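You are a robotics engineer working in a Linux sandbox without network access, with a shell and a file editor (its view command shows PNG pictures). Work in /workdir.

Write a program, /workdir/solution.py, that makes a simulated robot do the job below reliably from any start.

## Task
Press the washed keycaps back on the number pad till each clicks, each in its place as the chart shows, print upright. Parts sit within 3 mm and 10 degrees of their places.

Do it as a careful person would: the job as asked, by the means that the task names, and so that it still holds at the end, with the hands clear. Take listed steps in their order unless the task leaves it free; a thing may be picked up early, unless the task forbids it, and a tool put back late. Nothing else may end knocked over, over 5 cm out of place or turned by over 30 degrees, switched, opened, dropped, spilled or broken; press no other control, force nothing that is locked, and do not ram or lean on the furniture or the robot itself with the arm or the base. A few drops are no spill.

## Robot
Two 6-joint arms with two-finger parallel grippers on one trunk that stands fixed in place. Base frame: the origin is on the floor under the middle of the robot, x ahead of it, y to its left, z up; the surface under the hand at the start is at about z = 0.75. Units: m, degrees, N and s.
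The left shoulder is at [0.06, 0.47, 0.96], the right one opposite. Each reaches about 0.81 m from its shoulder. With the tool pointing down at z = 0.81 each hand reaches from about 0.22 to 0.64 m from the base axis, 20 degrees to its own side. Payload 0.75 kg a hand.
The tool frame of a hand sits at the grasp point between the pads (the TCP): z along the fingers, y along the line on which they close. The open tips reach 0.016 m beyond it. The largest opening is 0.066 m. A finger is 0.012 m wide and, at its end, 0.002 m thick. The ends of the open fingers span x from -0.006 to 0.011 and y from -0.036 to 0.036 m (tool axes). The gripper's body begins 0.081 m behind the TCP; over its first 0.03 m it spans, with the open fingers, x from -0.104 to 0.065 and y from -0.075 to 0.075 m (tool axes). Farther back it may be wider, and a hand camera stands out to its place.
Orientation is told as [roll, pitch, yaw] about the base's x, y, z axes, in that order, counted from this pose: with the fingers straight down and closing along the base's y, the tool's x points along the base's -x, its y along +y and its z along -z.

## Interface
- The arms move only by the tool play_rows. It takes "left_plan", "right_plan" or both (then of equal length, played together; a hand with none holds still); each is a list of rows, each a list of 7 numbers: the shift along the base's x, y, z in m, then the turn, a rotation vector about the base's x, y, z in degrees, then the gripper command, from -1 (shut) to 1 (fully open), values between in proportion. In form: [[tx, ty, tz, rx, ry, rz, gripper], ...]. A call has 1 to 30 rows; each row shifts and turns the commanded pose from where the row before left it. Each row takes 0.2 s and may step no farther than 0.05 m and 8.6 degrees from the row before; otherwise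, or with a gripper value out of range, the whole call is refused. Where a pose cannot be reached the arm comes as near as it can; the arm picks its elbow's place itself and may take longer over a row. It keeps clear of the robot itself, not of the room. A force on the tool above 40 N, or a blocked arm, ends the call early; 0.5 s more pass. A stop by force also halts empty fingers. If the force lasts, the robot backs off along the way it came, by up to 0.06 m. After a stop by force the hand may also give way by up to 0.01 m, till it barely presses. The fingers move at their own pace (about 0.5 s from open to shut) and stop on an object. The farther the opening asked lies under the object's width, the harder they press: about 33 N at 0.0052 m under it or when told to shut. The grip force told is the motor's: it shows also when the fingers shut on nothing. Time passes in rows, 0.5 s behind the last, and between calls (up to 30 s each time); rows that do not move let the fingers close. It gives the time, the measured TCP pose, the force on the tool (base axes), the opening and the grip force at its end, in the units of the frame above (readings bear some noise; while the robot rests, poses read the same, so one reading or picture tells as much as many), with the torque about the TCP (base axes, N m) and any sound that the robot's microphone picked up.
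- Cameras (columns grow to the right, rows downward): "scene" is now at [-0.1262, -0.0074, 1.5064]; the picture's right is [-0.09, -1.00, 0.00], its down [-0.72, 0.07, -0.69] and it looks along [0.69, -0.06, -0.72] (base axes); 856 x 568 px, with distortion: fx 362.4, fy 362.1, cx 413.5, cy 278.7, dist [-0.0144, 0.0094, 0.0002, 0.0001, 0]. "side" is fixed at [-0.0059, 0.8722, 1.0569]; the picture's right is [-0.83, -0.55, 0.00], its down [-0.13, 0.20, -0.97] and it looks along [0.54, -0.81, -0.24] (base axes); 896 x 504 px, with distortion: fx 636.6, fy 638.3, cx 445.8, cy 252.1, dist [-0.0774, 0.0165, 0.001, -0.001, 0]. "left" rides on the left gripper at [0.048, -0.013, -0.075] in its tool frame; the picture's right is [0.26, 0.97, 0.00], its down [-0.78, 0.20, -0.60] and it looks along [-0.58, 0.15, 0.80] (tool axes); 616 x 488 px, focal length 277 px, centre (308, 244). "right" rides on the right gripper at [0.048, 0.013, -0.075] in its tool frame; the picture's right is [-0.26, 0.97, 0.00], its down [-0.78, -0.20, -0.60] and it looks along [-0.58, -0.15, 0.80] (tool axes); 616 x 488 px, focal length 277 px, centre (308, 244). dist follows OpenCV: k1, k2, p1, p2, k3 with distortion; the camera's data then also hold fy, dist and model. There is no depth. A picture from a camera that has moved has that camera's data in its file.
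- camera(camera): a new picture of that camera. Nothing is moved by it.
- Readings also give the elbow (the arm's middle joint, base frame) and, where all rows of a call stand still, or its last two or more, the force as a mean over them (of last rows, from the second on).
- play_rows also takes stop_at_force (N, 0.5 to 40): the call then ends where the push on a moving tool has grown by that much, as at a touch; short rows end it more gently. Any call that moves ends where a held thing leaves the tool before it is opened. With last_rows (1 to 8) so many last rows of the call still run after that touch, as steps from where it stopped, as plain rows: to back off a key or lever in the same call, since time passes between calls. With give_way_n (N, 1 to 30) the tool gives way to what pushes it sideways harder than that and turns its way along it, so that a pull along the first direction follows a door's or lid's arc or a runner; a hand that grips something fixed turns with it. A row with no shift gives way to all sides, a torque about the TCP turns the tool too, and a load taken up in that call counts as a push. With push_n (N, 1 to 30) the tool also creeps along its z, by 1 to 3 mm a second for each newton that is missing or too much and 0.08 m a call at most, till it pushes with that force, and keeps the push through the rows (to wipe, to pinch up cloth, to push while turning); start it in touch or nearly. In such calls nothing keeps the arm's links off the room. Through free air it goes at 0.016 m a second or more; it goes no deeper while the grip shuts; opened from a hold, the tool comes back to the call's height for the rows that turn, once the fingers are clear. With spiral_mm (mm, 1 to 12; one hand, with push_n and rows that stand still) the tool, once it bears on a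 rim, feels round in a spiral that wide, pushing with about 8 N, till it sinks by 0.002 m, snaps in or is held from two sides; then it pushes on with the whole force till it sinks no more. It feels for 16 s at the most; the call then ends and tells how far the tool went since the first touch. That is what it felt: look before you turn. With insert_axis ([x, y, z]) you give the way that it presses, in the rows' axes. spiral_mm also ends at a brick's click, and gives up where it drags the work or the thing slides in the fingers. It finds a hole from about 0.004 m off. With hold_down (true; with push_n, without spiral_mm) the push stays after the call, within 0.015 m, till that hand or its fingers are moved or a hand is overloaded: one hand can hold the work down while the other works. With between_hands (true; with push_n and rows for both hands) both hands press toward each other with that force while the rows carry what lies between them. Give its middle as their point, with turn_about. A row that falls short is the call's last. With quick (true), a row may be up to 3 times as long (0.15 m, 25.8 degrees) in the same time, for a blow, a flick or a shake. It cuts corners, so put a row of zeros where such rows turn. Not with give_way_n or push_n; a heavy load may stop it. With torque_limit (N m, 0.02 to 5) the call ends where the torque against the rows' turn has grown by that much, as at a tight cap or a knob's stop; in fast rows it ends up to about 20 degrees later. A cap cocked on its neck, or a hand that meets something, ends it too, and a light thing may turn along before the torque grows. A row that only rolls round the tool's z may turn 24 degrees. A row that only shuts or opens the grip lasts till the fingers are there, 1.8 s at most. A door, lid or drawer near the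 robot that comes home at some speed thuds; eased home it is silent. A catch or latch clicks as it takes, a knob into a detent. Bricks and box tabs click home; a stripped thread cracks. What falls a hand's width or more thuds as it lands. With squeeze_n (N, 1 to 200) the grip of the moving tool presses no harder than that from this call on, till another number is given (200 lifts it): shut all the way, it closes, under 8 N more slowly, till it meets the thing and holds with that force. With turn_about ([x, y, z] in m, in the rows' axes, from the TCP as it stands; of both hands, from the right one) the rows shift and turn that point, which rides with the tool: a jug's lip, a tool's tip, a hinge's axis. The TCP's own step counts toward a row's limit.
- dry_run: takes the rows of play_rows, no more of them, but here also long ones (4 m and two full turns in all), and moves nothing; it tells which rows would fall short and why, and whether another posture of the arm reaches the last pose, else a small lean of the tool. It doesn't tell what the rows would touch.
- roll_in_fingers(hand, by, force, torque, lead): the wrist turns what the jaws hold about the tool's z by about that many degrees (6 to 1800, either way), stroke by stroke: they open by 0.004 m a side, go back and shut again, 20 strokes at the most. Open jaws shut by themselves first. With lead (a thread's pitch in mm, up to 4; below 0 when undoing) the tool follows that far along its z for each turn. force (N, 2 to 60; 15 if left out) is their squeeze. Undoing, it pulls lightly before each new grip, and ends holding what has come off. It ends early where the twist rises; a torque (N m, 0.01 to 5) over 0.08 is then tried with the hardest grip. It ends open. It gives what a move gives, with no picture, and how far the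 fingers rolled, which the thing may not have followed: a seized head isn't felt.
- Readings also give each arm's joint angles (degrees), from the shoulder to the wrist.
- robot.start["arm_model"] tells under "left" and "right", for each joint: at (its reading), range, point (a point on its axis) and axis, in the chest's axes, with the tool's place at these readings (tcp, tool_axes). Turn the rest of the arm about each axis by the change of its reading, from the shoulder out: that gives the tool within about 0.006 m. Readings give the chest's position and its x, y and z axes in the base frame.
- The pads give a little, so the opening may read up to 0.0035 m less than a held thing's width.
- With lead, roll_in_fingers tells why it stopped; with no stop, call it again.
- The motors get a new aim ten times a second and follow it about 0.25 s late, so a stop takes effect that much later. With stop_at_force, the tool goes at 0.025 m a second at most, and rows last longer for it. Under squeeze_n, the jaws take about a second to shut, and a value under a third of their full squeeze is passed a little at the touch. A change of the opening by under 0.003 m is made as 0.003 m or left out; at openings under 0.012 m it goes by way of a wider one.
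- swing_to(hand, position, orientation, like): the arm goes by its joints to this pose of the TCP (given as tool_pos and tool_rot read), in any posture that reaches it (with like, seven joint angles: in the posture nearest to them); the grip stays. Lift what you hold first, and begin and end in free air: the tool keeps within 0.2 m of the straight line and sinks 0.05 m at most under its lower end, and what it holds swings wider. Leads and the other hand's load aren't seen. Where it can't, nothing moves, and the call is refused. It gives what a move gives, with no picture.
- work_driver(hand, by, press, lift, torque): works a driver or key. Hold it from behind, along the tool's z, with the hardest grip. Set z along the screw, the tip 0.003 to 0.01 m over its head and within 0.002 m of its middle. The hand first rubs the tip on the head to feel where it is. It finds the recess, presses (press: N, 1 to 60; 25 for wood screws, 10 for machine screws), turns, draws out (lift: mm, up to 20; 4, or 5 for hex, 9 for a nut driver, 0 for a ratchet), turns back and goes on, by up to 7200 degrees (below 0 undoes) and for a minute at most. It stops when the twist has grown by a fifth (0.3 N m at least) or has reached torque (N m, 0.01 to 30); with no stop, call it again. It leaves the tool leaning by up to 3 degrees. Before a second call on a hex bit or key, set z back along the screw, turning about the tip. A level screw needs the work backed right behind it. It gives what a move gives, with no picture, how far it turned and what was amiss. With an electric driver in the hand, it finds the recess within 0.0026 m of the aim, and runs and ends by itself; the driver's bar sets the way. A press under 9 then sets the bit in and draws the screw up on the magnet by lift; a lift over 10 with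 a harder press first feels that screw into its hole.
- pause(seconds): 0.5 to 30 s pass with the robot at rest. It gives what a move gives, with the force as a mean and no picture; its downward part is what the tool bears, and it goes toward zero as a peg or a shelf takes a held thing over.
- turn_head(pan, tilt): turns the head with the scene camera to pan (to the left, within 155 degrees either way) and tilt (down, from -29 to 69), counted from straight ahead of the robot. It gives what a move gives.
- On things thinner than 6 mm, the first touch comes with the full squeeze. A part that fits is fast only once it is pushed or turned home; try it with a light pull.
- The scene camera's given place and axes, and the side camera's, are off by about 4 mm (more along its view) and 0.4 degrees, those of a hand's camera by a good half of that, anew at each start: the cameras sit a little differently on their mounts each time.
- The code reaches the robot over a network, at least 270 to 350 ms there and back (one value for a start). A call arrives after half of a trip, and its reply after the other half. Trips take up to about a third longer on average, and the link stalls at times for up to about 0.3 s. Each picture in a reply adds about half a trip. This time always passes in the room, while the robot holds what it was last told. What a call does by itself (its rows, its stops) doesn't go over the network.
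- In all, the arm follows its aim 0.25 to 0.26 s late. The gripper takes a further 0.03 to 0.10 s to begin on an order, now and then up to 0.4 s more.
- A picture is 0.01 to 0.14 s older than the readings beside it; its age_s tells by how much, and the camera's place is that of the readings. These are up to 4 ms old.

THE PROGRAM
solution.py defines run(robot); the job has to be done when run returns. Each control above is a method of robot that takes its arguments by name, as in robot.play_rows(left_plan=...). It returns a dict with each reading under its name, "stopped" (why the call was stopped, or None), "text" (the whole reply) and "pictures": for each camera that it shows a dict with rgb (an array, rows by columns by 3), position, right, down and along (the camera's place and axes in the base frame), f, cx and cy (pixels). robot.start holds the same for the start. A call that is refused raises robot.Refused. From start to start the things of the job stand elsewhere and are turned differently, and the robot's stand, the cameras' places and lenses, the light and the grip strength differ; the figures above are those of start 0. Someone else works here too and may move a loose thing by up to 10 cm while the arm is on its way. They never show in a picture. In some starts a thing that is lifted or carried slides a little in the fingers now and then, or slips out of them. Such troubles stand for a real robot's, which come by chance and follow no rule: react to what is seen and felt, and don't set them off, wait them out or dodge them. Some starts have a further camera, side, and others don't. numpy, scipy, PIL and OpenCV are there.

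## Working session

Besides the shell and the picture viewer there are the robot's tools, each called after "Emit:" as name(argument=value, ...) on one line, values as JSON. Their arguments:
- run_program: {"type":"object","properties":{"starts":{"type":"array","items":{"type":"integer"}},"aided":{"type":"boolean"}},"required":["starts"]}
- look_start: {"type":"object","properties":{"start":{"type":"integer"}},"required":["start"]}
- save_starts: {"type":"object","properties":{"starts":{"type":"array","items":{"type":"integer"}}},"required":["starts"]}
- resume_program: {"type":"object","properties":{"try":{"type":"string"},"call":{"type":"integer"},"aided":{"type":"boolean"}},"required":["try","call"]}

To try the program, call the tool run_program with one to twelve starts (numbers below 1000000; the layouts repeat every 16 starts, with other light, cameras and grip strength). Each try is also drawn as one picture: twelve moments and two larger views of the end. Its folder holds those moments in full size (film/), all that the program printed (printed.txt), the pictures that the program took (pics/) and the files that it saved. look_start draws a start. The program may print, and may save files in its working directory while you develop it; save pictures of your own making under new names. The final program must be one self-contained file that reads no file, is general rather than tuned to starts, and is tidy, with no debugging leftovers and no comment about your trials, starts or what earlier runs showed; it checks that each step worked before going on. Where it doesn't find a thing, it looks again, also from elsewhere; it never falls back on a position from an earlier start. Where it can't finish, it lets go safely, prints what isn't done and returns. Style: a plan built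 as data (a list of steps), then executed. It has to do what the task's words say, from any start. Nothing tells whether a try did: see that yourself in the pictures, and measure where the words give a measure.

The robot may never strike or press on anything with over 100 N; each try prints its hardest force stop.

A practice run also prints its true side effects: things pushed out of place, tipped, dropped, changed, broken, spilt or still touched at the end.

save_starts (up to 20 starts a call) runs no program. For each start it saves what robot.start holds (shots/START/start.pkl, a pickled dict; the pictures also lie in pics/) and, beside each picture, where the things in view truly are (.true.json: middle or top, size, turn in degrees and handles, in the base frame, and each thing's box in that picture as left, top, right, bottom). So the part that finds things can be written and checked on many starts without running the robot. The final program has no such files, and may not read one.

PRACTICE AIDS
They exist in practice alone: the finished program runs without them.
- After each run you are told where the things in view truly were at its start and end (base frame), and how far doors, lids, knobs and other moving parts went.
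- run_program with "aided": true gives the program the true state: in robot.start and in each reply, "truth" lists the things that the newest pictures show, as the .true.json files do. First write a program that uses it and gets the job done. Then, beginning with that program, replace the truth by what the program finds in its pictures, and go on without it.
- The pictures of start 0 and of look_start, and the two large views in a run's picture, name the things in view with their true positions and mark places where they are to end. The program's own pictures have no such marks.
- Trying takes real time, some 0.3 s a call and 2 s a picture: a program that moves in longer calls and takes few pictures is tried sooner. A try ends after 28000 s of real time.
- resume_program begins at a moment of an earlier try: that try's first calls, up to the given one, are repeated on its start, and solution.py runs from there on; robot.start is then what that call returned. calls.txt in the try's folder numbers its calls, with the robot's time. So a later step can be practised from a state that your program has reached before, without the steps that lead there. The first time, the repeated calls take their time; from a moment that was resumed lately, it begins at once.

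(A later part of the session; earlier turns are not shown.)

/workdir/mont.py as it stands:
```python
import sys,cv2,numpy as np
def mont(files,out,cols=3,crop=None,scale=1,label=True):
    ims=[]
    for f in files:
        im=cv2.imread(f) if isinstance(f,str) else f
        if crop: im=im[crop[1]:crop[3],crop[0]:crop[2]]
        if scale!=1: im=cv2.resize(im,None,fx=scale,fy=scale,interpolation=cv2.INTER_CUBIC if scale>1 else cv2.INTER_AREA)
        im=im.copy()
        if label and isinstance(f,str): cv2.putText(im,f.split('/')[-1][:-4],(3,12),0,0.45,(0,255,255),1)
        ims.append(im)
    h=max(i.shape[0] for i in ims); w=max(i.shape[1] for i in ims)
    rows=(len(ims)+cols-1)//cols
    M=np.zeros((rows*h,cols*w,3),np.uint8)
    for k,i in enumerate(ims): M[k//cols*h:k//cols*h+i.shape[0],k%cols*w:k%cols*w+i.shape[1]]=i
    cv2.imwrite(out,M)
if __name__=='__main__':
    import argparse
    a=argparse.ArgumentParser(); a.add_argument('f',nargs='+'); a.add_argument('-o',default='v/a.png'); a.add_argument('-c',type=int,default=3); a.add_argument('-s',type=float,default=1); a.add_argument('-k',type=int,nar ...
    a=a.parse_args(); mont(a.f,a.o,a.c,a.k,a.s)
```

View /workdir/v/a.png

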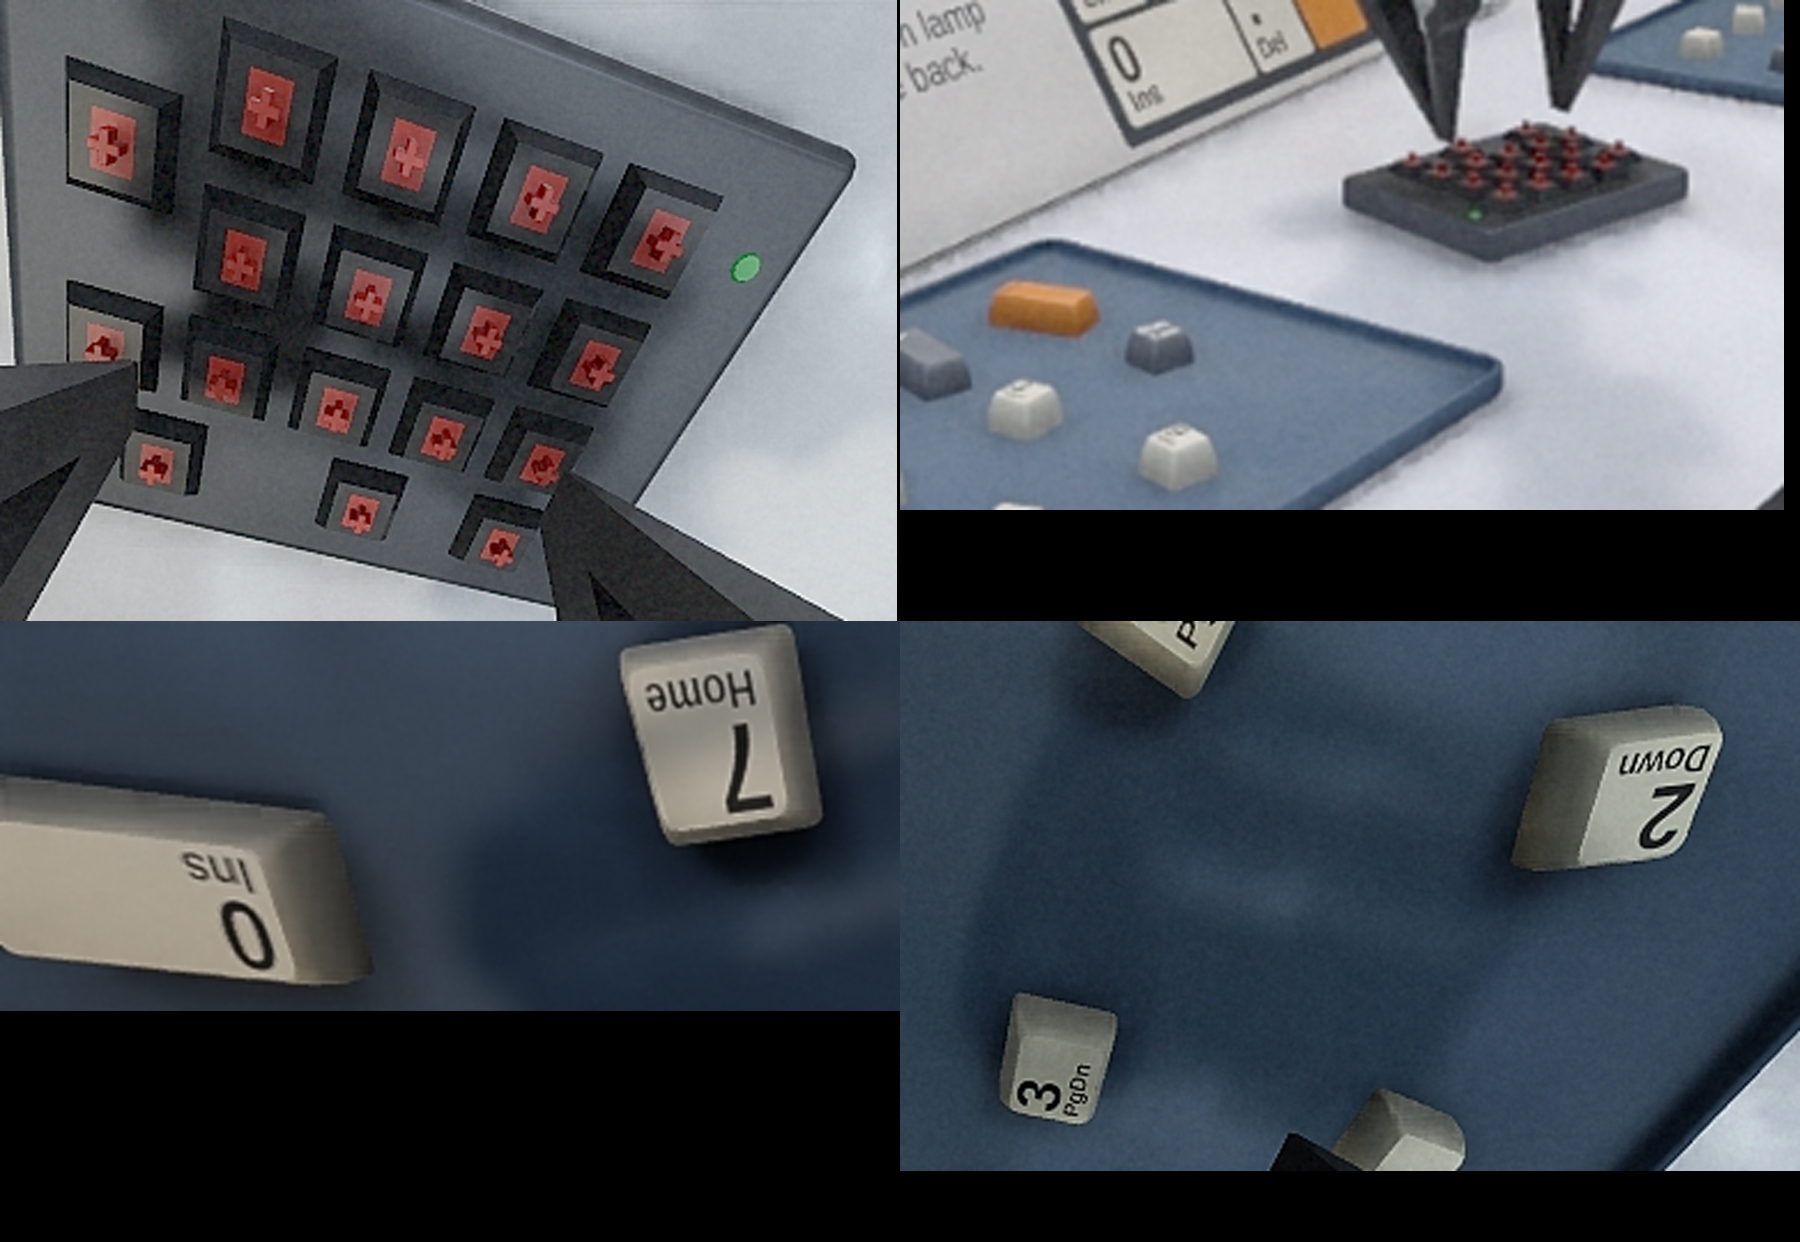

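```bash
cd /workdir; cat > lib0.py <<'E'
import numpy as np, time, pickle
from scipy.spatial.transform import Rotation as Rot
R0=np.diag([-1.,1,-1])
def pose(r,h):
    return np.array(r[h+'_tool_pos']), Rot.from_euler('xyz',r[h+'_tool_rot'],degrees=True).as_matrix()@R0
def ori(yaw,pitch=0):
    return (Rot.from_euler('z',yaw,degrees=True)*Rot.from_euler('y',-pitch,degrees=True)).as_matrix()@R0
class B:
    def __init__(s,robot):
        s.robot=robot; s.r=robot.start; s.log=[]; s.g={'left':1,'right':1}
    def rows(s,h,rows,tag='',**kw):
        p0,Ra=pose(s.r,h)
        s.r=s.robot.play_rows(**{h+'_plan':[[float(x) for x in r] for r in rows]},**kw)
        p1,Rb=pose(s.r,h)
        s.log.append(dict(kind='move',h=h,rows=np.array(rows),kw=kw,tag=tag,r={k:v for k,v in s.r.items() if k!='pictures'}))
        if tag: print(tag,'cmd',np.round(np.sum(rows,0)[:3]*1000,1),'moved',np.round((p1-p0)*1000,1),np.round(Rot.from_matrix(Rb@Ra.T).as_rotvec(degrees=True),1),'F',s.r[h+'_contact_force'],s.r['time'],s.r['stopped'] or '')
        return s.r
    def go(s,h,p,R,g=None,n=2):
        if g is not None: s.g[h]=g
        for it in range(n):
            p0,Rc=pose(s.r,h)
            d=np.array(p)-p0; w=Rot.from_matrix(R@Rc.T).as_rotvec(degrees=True)
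            k=int(min(28,max(2,np.ceil(np.linalg.norm(d)/0.02),np.ceil(np.linalg.norm(w)/6))))
            s.rows(h,[[*(d/k),*(w/k),s.g[h]]]*k+[[0]*6+[s.g[h]]]*2)
    def snap(s,c,tag=''):
        r=s.robot.camera(camera=c)
        s.log.append(dict(kind='pic',c=c,tag=tag,pic=r['pictures'][c],truth=r.get('truth'),r={k:v for k,v in s.r.items() if k!='pictures'}))
        return r['pictures'][c]
    def save(s): pickle.dump(s.log,open('log.pkl','wb'))
E
cat lib0.py > solution.py; cat >> solution.py <<'E'
def run(robot):
    b=B(robot); h='left'
    b.go(h,[0.464,0.139,0.82],ori(-14),n=1)
    Z=[0]*6+[1]
    for i in range(3): b.rows(h,[Z],'zero'); 
    b.rows(h,[Z]*5,'zero5'); b.snap(h,'s')
    for ax in range(3):
        for st in [1,1,1,1,-1,-1,-1,-1,3,-3]:
            r=list(Z); r[ax]=st/1000
            b.rows(h,[r],'ax%d'%ax)
        b.snap(h,'s')
    for ax in range(3):
        for st in [2,2,-2,-2]:
            r=list(Z); r[ax]=st/4000
            b.rows(h,[r]*4+[Z]*3,'slow%d'%ax); b.snap(h,'s')
    for yaw,pitch,z in [(-14,0,0.85),(-14,20,0.83),(30,0,0.82),(76,0,0.82),(-60,0,0.82),(-104,0,0.82),(-104,-20,0.82),(-14,-20,0.82)]:
        b.go(h,[0.464,0.139,z],ori(yaw,pitch)); b.snap(h,'pad')
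    b.go(h,[0.45,0.2,0.9],ori(0),n=1)
    T={t['name'].split()[0]:t['centre'] for t in robot.start['truth']} if isinstance(robot.start['truth'],list) else None
    T['zero']=[0.391,-0.245,0.76];T['dot']=[0.505,-0.108,0.76]
    for hh in ['left','right']:
        for k,c in T.items():
            if k=='number' or (c[1]>0)!=(hh=='left'): continue
            b.go(hh,[c[0]+0.012,c[1],0.795],ori(0,0)); b.snap(hh,k)
    b.save()
E
```

```text
(no output)
```

Emit:
run_program(starts=[0], aided=true)

```text
start 0: the program ran to its end; ended at 199 s after 139 calls; force stops 0; side effects: none; picture: runs/003_start0/film.png
truly, at the start (base frame, m): number pad middle [0.454, 0.139, 0.758], turned -14.0 degrees; lock keycap middle [0.465, 0.353, 0.76], turned -102.0 degrees; slash keycap middle [0.386, -0.116, 0.76], turned -88.0 degrees; star keycap middle [0.523, 0.482, 0.76], turned -101.0 degrees; minus keycap middle [0.445, -0.112, 0.76], turned -17.0 degrees; seven keycap middle [0.386, -0.179, 0.76], turned -97.0 degrees; eight keycap middle [0.506, -0.235, 0.76], turned -77.0 degrees; nine keycap middle [0.404, 0.414, 0.76], turned 168.0 degrees; plus keycap middle [0.522, 0.411, 0.76], turned -104.0 degrees; four keycap middle [0.443, -0.175, 0.76], turned -86.0 degrees; five keycap middle [0.468, 0.484, 0.76], turned -96.0 degrees; six keycap middle [0.448, -0.238, 0.76], turned 4.0 degrees; one keycap middle [0.5, -0.172, 0.76], turned -65.0 degrees; two keycap middle [0.408, 0.481, 0.76], turned -68.0 degrees; three keycap middle [0.467, 0.417, 0.76], turned -177.0 degrees; enter keycap middle [0.523, 0.351, 0.76], turned -75.0 degrees
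truly, at the end (base frame, m): number pad middle [0.454, 0.139, 0.758], turned -14.0 degrees; lock keycap middle [0.465, 0.353, 0.76], turned -102.0 degrees; slash keycap middle [0.386, -0.116, 0.76], turned -88.0 degrees; star keycap middle [0.523, 0.482, 0.76], turned -101.0 degrees; minus keycap middle [0.445, -0.112, 0.76], turned -17.0 degrees; seven keycap middle [0.386, -0.179, 0.76], turned -97.0 degrees; eight keycap middle [0.506, -0.235, 0.76], turned -77.0 degrees; nine keycap middle [0.404, 0.414, 0.76], turned 168.0 degrees; plus keycap middle [0.522, 0.411, 0.76], turned -104.0 degrees; four keycap middle [0.443, -0.175, 0.76], turned -86.0 degrees; five keycap middle [0.468, 0.484, 0.76], turned -96.0 degrees; six keycap middle [0.448, -0.238, 0.76], turned 4.0 degrees; one keycap middle [0.5, -0.172, 0.76], turned -65.0 degrees; two keycap middle [0.408, 0.481, 0.76], turned -68.0 degrees; three keycap middle [0.467, 0.417, 0.76], turned -177.0 degrees; enter keycap middle [0.523, 0.351, 0.76], turned -75.0 degrees
] [ 0.3  0.2 -0. ] F [6.2, -4.4, -1.0] 23.3 
ax1 cmd [0. 1. 0.] moved [0.1 0.1 0. ] [0. 0. 0.] F [4.5, -4.9, -1.1] 24.3 
ax1 cmd [ 0. -1.  0.] moved [-0.1  0.1 -0.1] [0. 0. 0.] F [4.6, -4.4, -0.2] 25.4 
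ax1 cmd [ 0. -1.  0.] moved [0.  0.1 0. ] [0. 0. 0.] F [2.4, -2.5, -0.4] 26.4 
ax1 cmd [ 0. -1.  0.] moved [0.  0.1 0.1] [0. 0. 0.] F [-0.8, 1.1, -0.6] 27.4 
ax1 cmd [ 0. -1.  0.] moved [ 0.  -0.1  0.1] [0. 0. 0.] F [-3.0, 3.1, -0.9] 28.4 
ax1 cmd [0. 3. 0.] moved [ 0.1 -0.1  0.2] [0. 0. 0.] F [3.4, -2.4, -1.0] 29.5 
ax1 cmd [ 0. -3.  0.] moved [ 0.9 -0.2  0.4] [-0.1 -0.1  0. ] F [-4.0, 3.9, 0.5] 30.5 
ax2 cmd [0. 0. 1.] moved [ 0.1 -0.2  0.2] [0. 0. 0.] F [-3.8, 3.9, 0.2] 32.1 
ax2 cmd [0. 0. 1.] moved [-0.3  0.2  0.2] [ 0.1  0.1 -0. ] F [-3.1, 2.7, -0.9] 33.1 
ax2 cmd [0. 0. 1.] moved [-0.3  0.   0.4] [0. 0. 0.] F [-1.4, 1.6, -0.7] 34.2 
ax2 cmd [0. 0. 1.] moved [-0.3  0.2  0.3] [0.  0.2 0. ] F [-3.6, 2.8, -2.2] 35.5 
ax2 cmd [ 0.  0. -1.] moved [ 0.3 -0.3  0.9] [-0.  -0.1 -0. ] F [-4.2, 3.0, -1.0] 36.5 
ax2 cmd [ 0.  0. -1.] moved [ 0.4 -0.3  0.1] [-0.  -0.1 -0. ] F [0.8, -0.1, 0.6] 37.6 
ax2 cmd [ 0.  0. -1.] moved [ 0.4 -0.1  0. ] [-0.1  0.   0. ] F [-0.6, 0.3, 0.0] 38.6 
ax2 cmd [ 0.  0. -1.] moved [ 0.2 -0.2  0.1] [-0.  -0.1  0. ] F [-1.9, 1.0, -0.2] 39.7 
ax2 cmd [0. 0. 3.] moved [-0.2  0.1  0. ] [ 0.   0.1 -0. ] F [-3.1, 1.7, -0.7] 40.8 
ax2 cmd [ 0.  0. -3.] moved [ 0.3 -0.2  0.2] [-0.  -0.1  0. ] F [-0.3, 1.4, 0.5] 41.8 
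slow0 cmd [2. 0. 0.] moved [ 0.2 -0.2  0. ] [-0.  -0.1  0. ] F [-3.2, 2.6, 1.3] 44.5 
slow0 cmd [2. 0. 0.] moved [ 2.6 -1.4  1.9] [-0.3 -0.2  0. ] F [-6.6, 4.1, 0.5] 47.3 
slow0 cmd [-2.  0.  0.] moved [ 0.2 -0.1 -0.1] [0. 0. 0.] F [-0.4, 0.4, 0.3] 50.1 
slow0 cmd [-2.  0.  0.] moved [-1.3  1.  -2.3] [ 0.1  0.2 -0. ] F [3.0, -3.0, 0.6] 52.8 
slow1 cmd [0. 2. 0.] moved [-1.1  0.8 -0.9] [ 0.1  0.1 -0. ] F [4.0, -3.7, -0.4] 55.6 
slow1 cmd [0. 2. 0.] moved [-1.1  1.7 -1.8] [ 0.1  0.2 -0. ] F [5.7, -4.5, -1.7] 58.4 
slow1 cmd [ 0. -2.  0.] moved [-0.1  0.1  0. ] [0. 0. 0.] F [1.2, -0.7, -0.7] 61.2 
slow1 cmd [ 0. -2.  0.] moved [ 0.2 -0.2  0.3] [-0.1  0.   0. ] F [-2.9, 2.6, -0.9] 63.9 
slow2 cmd [0. 0. 2.] moved [-0.3 -0.2  0.2] [ 0.1  0.1 -0. ] F [-1.7, 1.7, -1.7] 66.7 
slow2 cmd [0. 0. 2.] moved [-0.5  0.2  0.6] [ 0.1  0.1 -0. ] F [-0.6, 1.0, -2.2] 69.4 
slow2 cmd [ 0.  0. -2.] moved [ 0.2 -0.3  0.5] [-0.1 -0.1  0. ] F [-0.3, 0.3, -0.3] 72.2 
slow2 cmd [ 0.  0. -2.] moved [ 0.8 -0.5  0.3] [-0.  -0.1 -0. ] F [-1.0, 1.5, 0.6] 74.9
```

```bash
cd /workdir; python3 - <<'E'
import pickle,numpy as np
L=pickle.load(open('runs/003_start0/log.pkl','rb'))
c=np.zeros(3);p0=None
for e in L[:50]:
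    if e['kind']!='move': continue
    r=e['r']; p=np.array(r['left_tool_pos'])
    if p0 is None: p0=np.array([0.464,0.139,0.82])
    else: c+=e['rows'].sum(0)[:3]
    print(e['tag'],np.round(c*1000,1),np.round((p-p0)*1000,1),r['left_contact_force'],r['left_moment'],np.delete(r['left_joint angles'],2))
print([e for e in L if e['kind']=='pic'][0]['truth'][0])
E
python3 mont.py $(ls runs/003_start0/pics/*{left,right}.png | grep -v 000_ | tail -17) -c 6 -k 200 60 420 280 -s 1.3
```

```text
 [0. 0. 0.] [-5.7  2.8 -1.4] [-5.8, 5.1, 1.2] [0.06, 0.05, -0.01] [39.4 41.8 72.9  0.3 65.5 25.4]
zero [0. 0. 0.] [-5.5  2.7 -1.3] [-4.5, 4.3, 1.0] [0.06, 0.05, -0.01] [39.4 41.9 72.9  0.3 65.5 25.4]
zero [0. 0. 0.] [-5.3  2.6 -1.3] [-5.1, 4.1, 1.0] [0.07, 0.06, 0.0] [39.4 41.9 72.8  0.3 65.5 25.4]
zero [0. 0. 0.] [-5.2  2.5 -1.5] [-5.0, 3.7, 0.8] [0.07, 0.07, 0.03] [39.4 41.9 72.8  0.3 65.5 25.4]
zero5 [0. 0. 0.] [-4.9  2.3 -1.4] [-4.1, 3.3, 1.5] [0.08, 0.06, -0.03] [39.4 41.9 72.7  0.3 65.5 25.4]
ax0 [1. 0. 0.] [-4.7  2.2 -1.5] [-4.9, 3.8, 1.1] [0.04, 0.07, 0.0] [39.4 41.9 72.7  0.3 65.5 25.4]
ax0 [2. 0. 0.] [-3.4  1.7 -1.1] [-6.3, 5.1, 0.8] [-0.07, -0.11, -0.03] [39.3 42.  72.4  0.3 65.5 25.3]
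ax0 [3. 0. 0.] [-1.9  2.7 -1.6] [-6.2, 5.4, 0.6] [-0.1, -0.06, 0.01] [39.1 42.2 72.2  0.3 65.5 25.2]
ax0 [4. 0. 0.] [-1.   1.9 -1. ] [-6.3, 5.6, 1.1] [-0.07, -0.13, 0.03] [39.1 42.3 71.8  0.3 65.7 25.2]
ax0 [3. 0. 0.] [-0.9  1.8 -0.9] [-5.4, 4.5, 1.5] [-0.03, -0.04, 0.0] [39.1 42.3 71.8  0.3 65.7 25.2]
ax0 [2. 0. 0.] [-0.8  1.8 -0.9] [-2.2, 1.8, 1.5] [0.03, 0.02, -0.03] [39.1 42.4 71.8  0.3 65.7 25.2]
ax0 [1. 0. 0.] [-0.8  1.8 -1. ] [1.4, -0.7, 0.8] [0.1, 0.09, -0.03] [39.1 42.4 71.8  0.3 65.7 25.2]
ax0 [0. 0. 0.] [-0.7  1.8 -1.5] [2.1, -1.3, 1.3] [0.08, 0.11, 0.0] [39.1 42.4 71.9  0.3 65.6 25.2]
ax0 [3. 0. 0.] [-0.9  2.  -1.6] [-3.8, 1.6, 0.9] [-0.06, -0.12, -0.03] [39.1 42.4 71.9  0.3 65.6 25.2]
ax0 [0. 0. 0.] [-0.9  2.  -1.7] [3.0, -0.7, 1.3] [0.03, 0.07, -0.02] [39.1 42.4 71.9  0.3 65.6 25.2]
ax1 [0. 1. 0.] [-2.1  2.8 -3. ] [4.1, -3.1, 1.5] [0.11, 0.08, 0.0] [39.1 42.4 72.2  0.3 65.5 25.2]
ax1 [0. 2. 0.] [-2.6  3.2 -3.7] [3.9, -3.2, 0.1] [0.1, 0.07, 0.03] [39.1 42.4 72.3  0.3 65.5 25.2]
ax1 [0. 3. 0.] [-4.6  4.6 -6.3] [6.2, -4.4, -1.0] [0.09, 0.11, 0.01] [39.1 42.4 72.9  0.3 65.2 25.1]
ax1 [0. 4. 0.] [-4.5  4.7 -6.3] [4.5, -4.9, -1.1] [0.1, 0.09, 0.01] [39.1 42.4 72.9  0.3 65.2 25.1]
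ax1 [0. 3. 0.] [-4.6  4.8 -6.4] [4.6, -4.4, -0.2] [0.11, 0.09, -0.03] [39.1 42.3 73.   0.3 65.2 25.1]
ax1 [0. 2. 0.] [-4.6  4.9 -6.4] [2.4, -2.5, -0.4] [0.04, 0.02, -0.03] [39.1 42.3 73.   0.3 65.2 25.1]
ax1 [0. 1. 0.] [-4.6  5.  -6.3] [-0.8, 1.1, -0.6] [-0.05, 0.0, 0.02] [39.1 42.3 73.   0.3 65.2 25.1]
ax1 [0. 0. 0.] [-4.6  4.9 -6.2] [-3.0, 3.1, -0.9] [-0.1, -0.11, 0.0] [39.1 42.3 73.   0.3 65.2 25.2]
ax1 [0. 3. 0.] [-4.5  4.8 -6. ] [3.4, -2.4, -1.0] [0.03, 0.04, 0.02] [39.1 42.3 72.9  0.3 65.2 25.2]
ax1 [0. 0. 0.] [-3.6  4.6 -5.6] [-4.0, 3.9, 0.5] [-0.08, -0.09, 0.01] [39.1 42.3 72.8  0.3 65.2 25.2]
ax2 [0. 0. 1.] [-3.5  4.4 -5.4] [-3.8, 3.9, 0.2] [-0.07, -0.12, -0.01] [39.1 42.3 72.7  0.3 65.3 25.2]
ax2 [0. 0. 2.] [-3.8  4.6 -5.2] [-3.1, 2.7, -0.9] [-0.09, -0.09, -0.03] [39.1 42.3 72.7  0.3 65.4 25.2]
ax2 [0. 0. 3.] [-4.1  4.6 -4.8] [-1.4, 1.6, -0.7] [-0.08, -0.1, 0.02] [39.1 42.3 72.7  0.3 65.5 25.2]
ax2 [0. 0. 4.] [-4.4  4.8 -4.5] [-3.6, 2.8, -2.2] [-0.08, -0.17, -0.02] [39.1 42.3 72.6  0.3 65.8 25.2]
ax2 [0. 0. 3.] [-4.1  4.5 -3.6] [-4.2, 3.0, -1.0] [-0.01, -0.03, 0.0] [39.1 42.3 72.5  0.3 65.8 25.2]
ax2 [0. 0. 2.] [-3.7  4.2 -3.5] [0.8, -0.1, 0.6] [0.1, 0.12, -0.01] [39.1 42.3 72.5  0.3 65.8 25.2]
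ax2 [0. 0. 1.] [-3.3  4.1 -3.5] [-0.6, 0.3, 0.0] [0.09, 0.11, -0.02] [39.1 42.3 72.4  0.3 65.7 25.2]
ax2 [0. 0. 0.] [-3.1  3.9 -3.4] [-1.9, 1.0, -0.2] [0.08, 0.07, -0.02] [39.1 42.3 72.4  0.3 65.6 25.2]
ax2 [0. 0. 3.] [-3.3  4.  -3.4] [-3.1, 1.7, -0.7] [-0.09, -0.11, 0.0] [39.1 42.3 72.4  0.3 65.7 25.2]
ax2 [0. 0. 0.] [-3.   3.8 -3.2] [-0.3, 1.4, 0.5] [0.11, 0.1, -0.01] [39.1 42.3 72.4  0.3 65.7 25.2]
slow0 [2. 0. 0.] [-2.8  3.6 -3.2] [-3.2, 2.6, 1.3] [0.09, 0.11, 0.01] [39.1 42.3 72.3  0.3 65.7 25.2]
slow0 [4. 0. 0.] [-0.2  2.2 -1.3] [-6.6, 4.1, 0.5] [-0.09, -0.09, 0.0] [39.1 42.5 71.7  0.3 65.7 25.1]
slow0 [2. 0. 0.] [ 0.   2.1 -1.4] [-0.4, 0.4, 0.3] [-0.01, 0.02, 0.02] [39.1 42.5 71.6  0.3 65.7 25.1]
slow0 [0. 0. 0.] [-1.3  3.1 -3.7] [3.0, -3.0, 0.6] [0.12, 0.1, -0.02] [39.1 42.5 72.1  0.3 65.5 25.1]
slow1 [0. 2. 0.] [-2.4  3.9 -4.6] [4.0, -3.7, -0.4] [0.06, 0.04, 0.0] [39.1 42.5 72.3  0.3 65.5 25.1]
slow1 [0. 4. 0.] [-3.5  5.6 -6.4] [5.7, -4.5, -1.7] [0.08, 0.13, 0.0] [39.  42.5 72.8  0.3 65.2 25. ]
{'name': 'number pad', 'centre': [0.454, 0.139, 0.758], 'size': [0.092, 0.119, 0.017], 'yaw': -14.0, 'tilt': 0, 'foot_top_z': [0.75, 0.767]}
```

View /workdir/v/a.png

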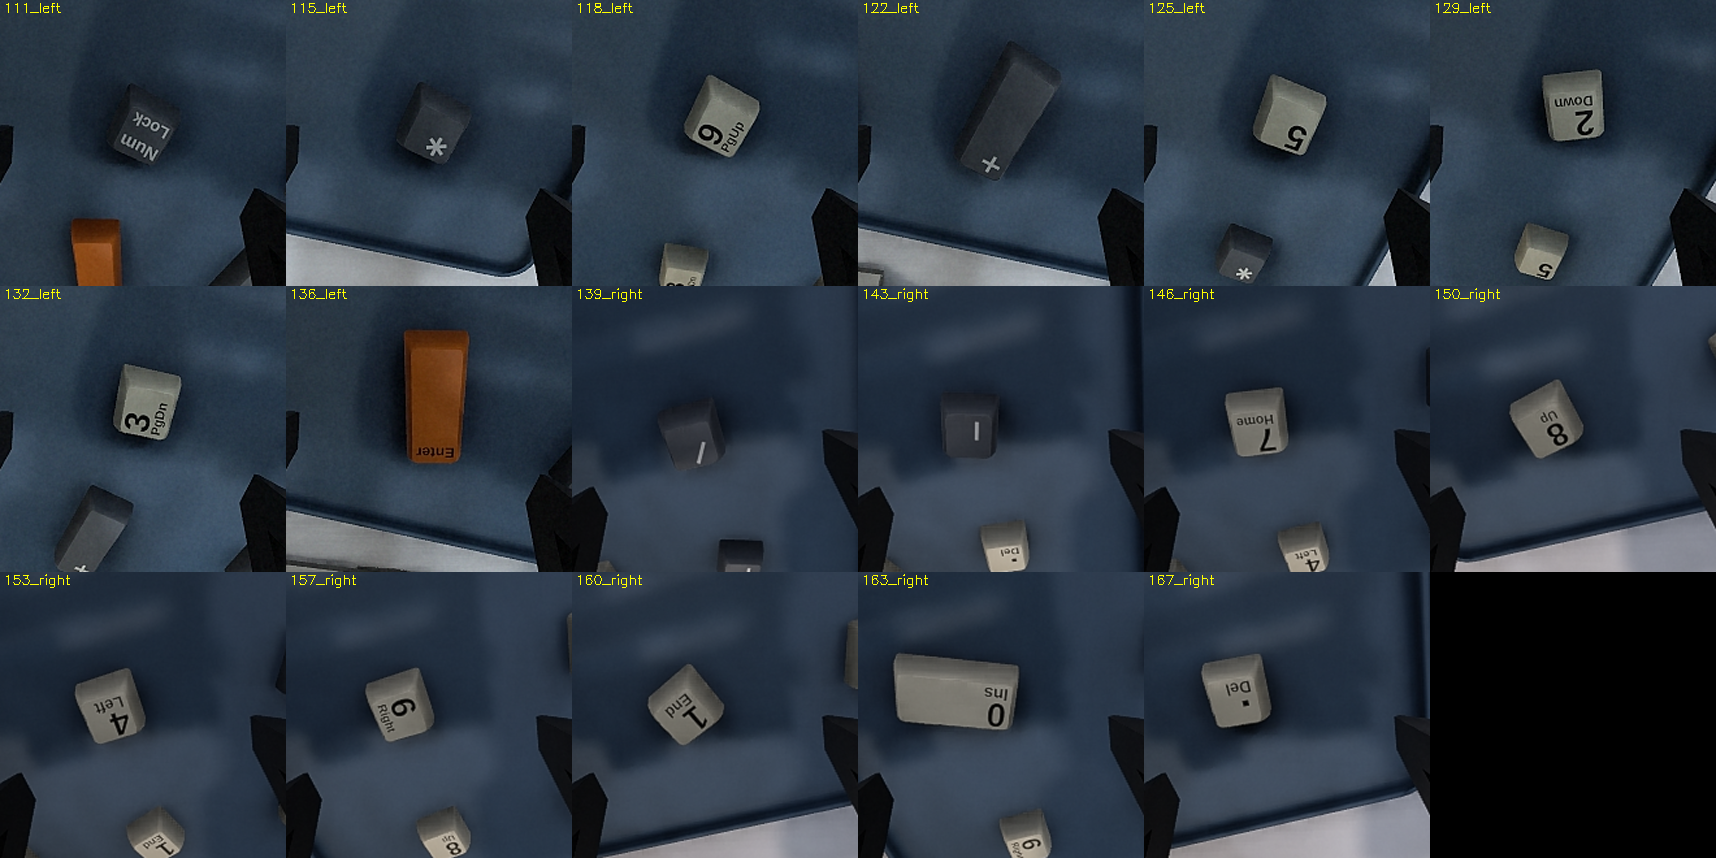

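```bash
cd /workdir; cat > geo0.py <<'E'
import pickle,numpy as np,cv2
from scipy.spatial.transform import Rotation as Rot
from scipy.optimize import least_squares
from scipy.ndimage import map_coordinates, gaussian_filter
U=19.05
KEYS={'lock':(0,0),'slash':(1,0),'star':(2,0),'minus':(3,0),'seven':(0,1),'eight':(1,1),'nine':(2,1),'plus':(3,1.5),'four':(0,2),'five':(1,2),'six':(2,2),'one':(0,3),'two':(1,3),'three':(2,3),'enter':(3,3.5),'zero':(.5,4),'dot':(2,4)}
XY=np.array([[(c-1.5)*U,(2-r)*U] for c,r in KEYS.values()])
def camT(p):
    R=np.array([p['right'],p['down'],p['along']]).T
    u,s,v=np.linalg.svd(R); T=np.eye(4); T[:3,:3]=u@v; T[:3,3]=np.array(p['position'])*1000; return T
def mk(w,t):
    T=np.eye(4); T[:3,:3]=Rot.from_rotvec(w).as_matrix(); T[:3,3]=t; return T
def proj(T,X,f=277.3):
    Y=X@T[:3,:3].T+T[:3,3]; return Y[...,:2]/Y[...,2:]*f+[307.5,243.5]
def redblobs(rgb):
    a=cv2.GaussianBlur(rgb.astype(np.float32),(0,0),0.7)
    m=((a[...,0]-(a[...,1]+a[...,2])/2)/(a.sum(2)+30)>0.12)&(a[...,1]<a[...,2]*1.5+8)
    n,l,st,c=cv2.connectedComponentsWithStats(m.astype(np.uint8))
    return c[1:][st[1:,4]>25],st[1:,4][st[1:,4]>25]
def padpose(p,Tw):
    T=np.linalg.inv(camT(p))@Tw
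    c,ar=redblobs(p['rgb']); X=np.c_[XY,np.ones(17)*1.0]
    uv=proj(T,X); best=None
    for i in range(17):
        for j in range(len(c)):
            d=c[j]-uv[i]
            if np.hypot(*d)>60: continue
            D=np.linalg.norm(uv[:,None]+d-c[None],axis=2).min(1); s=np.minimum(D,12).sum()
            if best is None or s<best[0]: best=(s,d)
    uv=uv+best[1]
    for th in [12,6,2.5]:
        D=np.linalg.norm(uv[:,None]-c[None],axis=2); j=D.argmin(1); ok=D.min(1)<th
        r=least_squares(lambda x:(proj(T@mk(x[:3],x[3:]),X[ok])-c[j[ok]]).ravel(),np.zeros(6),loss='soft_l1',f_scale=0.5)
        T=T@mk(r.x[:3],r.x[3:]); uv=proj(T,X)
    return T,ok.sum(),np.sqrt(np.mean(r.fun**2))
if __name__=='__main__':
    L=pickle.load(open('runs/003_start0/log.pkl','rb'))
    Tw=mk([0,0,np.radians(-14)],[454,139,767])@mk([0,0,0],[0,-4,0])
    out=[]
    for e in L:
        if e['kind']=='pic' and e['tag'] in('s','pad'):
            T,n,rms=padpose(e['pic'],Tw); out.append((e,T))
            P=camT(e['pic'])@T; Ct=Tw@np.linalg.inv(T); Cr=camT(e['pic'])
            print(n,round(rms,2),'pad seen at',P[:3,3].round(1),Rot.from_matrix(P[:3,:3]).as_euler('xyz',degrees=True).round(2),'cam err',(Ct-Cr)[:3,3].round(1),np.delete(e['r']['left_joint angles'],2))
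    pickle.dump(out,open('padviews.pkl','wb'))
E
python3 geo0.py
```

```text
17 0.17 pad seen at [451.1 136.7 773.1] [  0.08   0.96 -14.9 ] cam err [-0.1 -1.6 -6.8] [39.4 41.9 72.7  0.3 65.5 25.4]
17 0.09 pad seen at [451.  136.7 772.9] [ -0.16   1.1  -14.94] cam err [-0.3 -2.  -6.7] [39.1 42.4 71.9  0.3 65.6 25.2]
17 0.38 pad seen at [451.  136.4 773. ] [ -0.05   1.16 -14.91] cam err [-0.4 -1.5 -6.8] [39.1 42.3 72.8  0.3 65.2 25.2]
17 0.2 pad seen at [450.9 136.7 772.8] [ -0.14   1.12 -14.95] cam err [-0.3 -2.  -6.7] [39.1 42.3 72.4  0.3 65.7 25.2]
17 0.16 pad seen at [450.9 136.7 772.9] [ -0.06   1.05 -14.93] cam err [-0.1 -1.9 -6.6] [39.1 42.3 72.3  0.3 65.7 25.2]
17 0.12 pad seen at [451.  136.7 773.2] [ -0.02   1.18 -14.93] cam err [-0.4 -1.6 -7. ] [39.1 42.5 71.7  0.3 65.7 25.1]
17 0.13 pad seen at [451.  136.7 773.2] [ -0.02   1.11 -14.92] cam err [-0.3 -1.7 -6.9] [39.1 42.5 71.6  0.3 65.7 25.1]
17 0.11 pad seen at [451.  136.8 773. ] [ -0.11   1.1  -14.93] cam err [-0.3 -2.  -6.7] [39.1 42.5 72.1  0.3 65.5 25.1]
17 0.19 pad seen at [450.8 136.5 773. ] [ 1.000e-02  1.070e+00 -1.492e+01] cam err [-0.  -1.5 -6.7] [39.1 42.5 72.3  0.3 65.5 25.1]
16 0.11 pad seen at [451.  136.6 773.1] [ -0.11   1.08 -14.91] cam err [-0.2 -1.8 -6.9] [39.  42.5 72.8  0.3 65.2 25. ]
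16 0.11 pad seen at [451.  136.6 773.1] [ -0.12   1.04 -14.9 ] cam err [-0.2 -1.9 -6.9] [39.  42.4 72.8  0.3 65.2 25. ]
17 0.38 pad seen at [451.  136.7 773.1] [ -0.02   1.09 -14.93] cam err [-0.2 -1.7 -6.8] [39.  42.4 72.8  0.3 65.2 25.1]
17 0.42 pad seen at [450.9 136.5 773.1] [ -0.13   1.12 -14.91] cam err [-0.3 -1.7 -6.9] [39.  42.4 72.7  0.3 65.5 25.1]
17 0.44 pad seen at [450.6 136.5 773.1] [ -0.1    1.08 -14.94] cam err [ 0.1 -1.7 -6.9] [39.  42.4 72.6  0.3 65.7 25.1]
17 0.37 pad seen at [450.6 136.5 773.2] [ -0.11   1.15 -14.94] cam err [ 0.  -1.7 -7. ] [39.  42.4 72.6  0.3 65.7 25.1]
17 0.27 pad seen at [450.9 136.4 773.2] [ -0.02   1.06 -14.92] cam err [-0.1 -1.4 -7. ] [39.1 42.4 72.5  0.3 65.6 25.1]
17 0.1 pad seen at [449.9 136.6 772.9] [ -0.18   0.84 -15.02] cam err [ 0.9 -2.1 -6.4] [39.3 40.7 68.5 -0.1 71.  25.3]
14 0.08 pad seen at [451.9 139.6 771.2] [  0.88   0.69 -14.36] cam err [ 0.2 -2.8 -4.8] [ 43.   31.8  91.2 -15.2  40.1  38.9]
17 0.13 pad seen at [452.8 136.5 773.2] [  0.25   1.31 -14.87] cam err [-1.9 -0.6 -6.4] [39.6 42.8 70.7 -0.4 66.7 69.9]
17 0.11 pad seen at [454.3 137.6 773. ] [  0.35   1.4  -14.89] cam err [-3.2 -0.9 -5.3] [ 39.4  42.9  70.6   0.2  66.3 115.7]
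16 0.13 pad seen at [449.8 138.2 773.2] [ -0.41   1.06 -14.88] cam err [ 0.3 -3.6 -6.5] [ 39.   43.6  69.5   0.3  67.3 -21. ]
17 0.12 pad seen at [449.9 139.8 772.8] [ -0.73   1.13 -14.86] cam err [-0.3 -5.4 -5.2] [ 39.1  43.   71.1   0.4  66.4 -65.3]
16 0.08 pad seen at [448.9 140.4 772.8] [ -0.06   1.75 -14.59] cam err [-0.1 -4.4 -5.8] [ 45.9  50.9  57.3 -17.4  82.8 -54.5]
16 0.11 pad seen at [451.6 135.4 774.4] [ -0.7    1.71 -15.19] cam err [-2.7 -1.1 -7.8] [36.6 59.9 40.1  7.6 98.5 22.8]
```

```bash
cd /workdir; cat > sweep.py <<'E'
from geo0 import *
from mont import mont
V=pickle.load(open('padviews.pkl','rb')); V=V[15:]
def samp(rgb,uv): return cv2.remap(rgb,uv[...,0].astype(np.float32),uv[...,1].astype(np.float32),cv2.INTER_CUBIC)
g=np.arange(-10,10,0.07); gx,gy=np.meshgrid(g,-g)
ims=[]
for z in [-6,-5,-4,-3,-2,-1,0,0.5,1,2,3,4]:
    acc=[]
    for e,T in V:
        for k in range(17):
            X=np.stack([gx+XY[k,0],gy+XY[k,1],gx*0+z],-1); uv=proj(T,X)
            if uv[...,1].min()<0: continue
            acc.append(samp(e['pic']['rgb'],uv))
    m=np.mean(acc,0); im=(255*np.clip(m/130,0,1)**0.7).astype(np.uint8)[...,::-1].copy()
    cv2.putText(im,str(z),(3,15),0,0.5,(0,255,255))
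    for t in range(-9,10): cv2.line(im,(int((t+10)/0.07),280),(int((t+10)/0.07),275-5*(t%5==0)),(0,255,255)); cv2.line(im,(0,int((t+10)/0.07)),(5+5*(t%5==0),int((t+10)/0.07)),(0,255,255))
    ims.append(im)
mont(ims,'v/a.png',6)
E
python3 sweep.py
```

```text
(no output)
```

View /workdir/v/a.png

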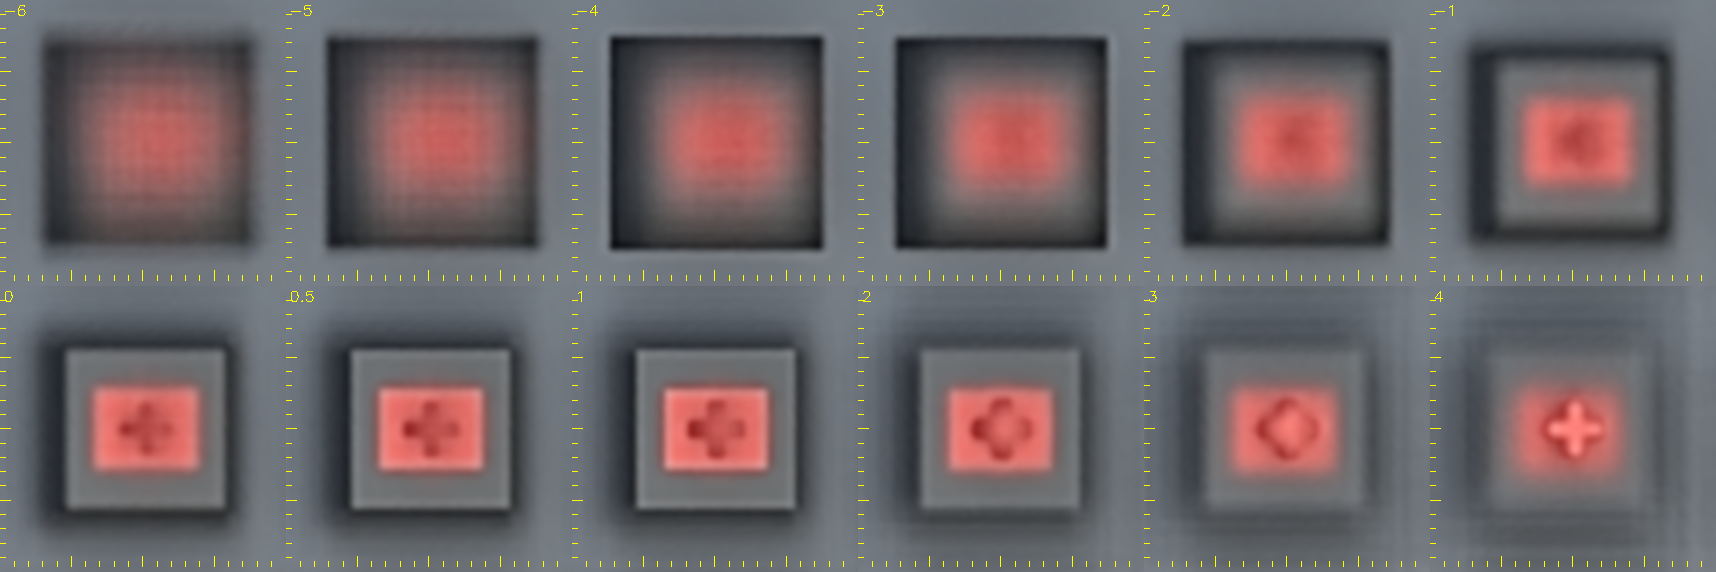

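```bash
cd /workdir; cat > sweep2.py <<'E'
from geo0 import *
from mont import mont
V=pickle.load(open('padviews.pkl','rb')); V=V[15:]
def samp(rgb,uv): return cv2.remap(rgb,uv[...,0].astype(np.float32),uv[...,1].astype(np.float32),cv2.INTER_CUBIC)
# edge positions of the outline for each view as a function of assumed z
for name,pts,n in [('left',np.c_[np.full(30,-46.1),np.linspace(-45,55,30)],[-1,0]),('right',np.c_[np.full(30,46.1),np.linspace(-45,55,30)],[1,0]),('front',np.c_[np.linspace(-38,38,30),np.full(30,-55.6)],[0,-1]),('back',np.c_[np.linspace(-38,38,30),np.full(30,63.6)],[0,1])]:
    o=[]
    for e,T in V:
        s=np.arange(-6,9,0.05); X=pts[:,None]+s[None,:,None]*np.array(n); X=np.concatenate([X,np.full(X.shape[:2]+(1,),-3.8)],-1)
        uv=proj(T,X); ok=(uv[...,1].min(1)>2)
        if ok.sum()<10: continue
        pr=np.median(samp(e['pic']['rgb'].astype(np.float32).mean(2),uv)[ok],0); d=np.gradient(gaussian_filter(pr,4))
        C=np.linalg.inv(T)[:3,3]; slope=((pts.mean(0)-C[:2])@n)/(C[2]+3.8)
        o.append((round(float(slope),2),round(float(s[d.argmax()]),2)))
    print(name,sorted(o))
for z in [-4.5,-4,-3.5,-3,-2.5]:
    c=[]
    for e,T in V:
        g=np.arange(-5,5,0.07); gx,gy=np.meshgrid(g-28.6,g+55)
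        im=samp(e['pic']['rgb'].astype(np.float32),proj(T,np.stack([gx,gy,gx*0+z],-1))); m=im[...,1]-(im[...,0]+im[...,2])/2; m=m>m.max()/2
        c.append([gx[m].mean(),gy[m].mean(),np.sqrt(m.sum()/np.pi)*0.07])
    print(z,np.median(c,0).round(2),np.std(c,0).round(2))
E
python3 sweep2.py
```

```text
left [(0.04, -0.45), (0.14, -0.8), (0.22, -1.0), (0.25, -1.15), (0.32, -1.35), (0.35, -1.1), (0.52, -1.5)]
right [(0.21, -0.85), (0.34, -1.2), (0.4, -1.4), (0.43, -1.2), (0.51, -1.6), (0.52, -1.7), (0.6, -1.8), (0.72, -2.05), (0.9, -2.55)]
front [(0.09, -0.4), (0.14, -0.6), (0.3, -1.1), (0.35, -1.1), (0.4, -1.45), (0.42, -1.3), (0.54, -1.65), (0.69, -2.05), (0.86, -2.6)]
back [(0.27, -1.0), (0.31, -1.05), (0.46, -1.35), (0.54, -1.8), (0.56, -1.7), (0.6, -1.75), (0.81, -2.45), (0.85, -2.6)]
-4.5 [-28.57  55.13   1.98] [1.33 0.77 0.53]
-4 [-28.51  54.89   1.97] [1.31 0.66 0.53]
-3.5 [-28.5   54.66   1.97] [1.3  0.59 0.53]
-3 [-28.41  54.42   1.96] [1.29 0.55 0.53]
-2.5 [-28.31  54.19   1.95] [1.3  0.49 0.53]
```

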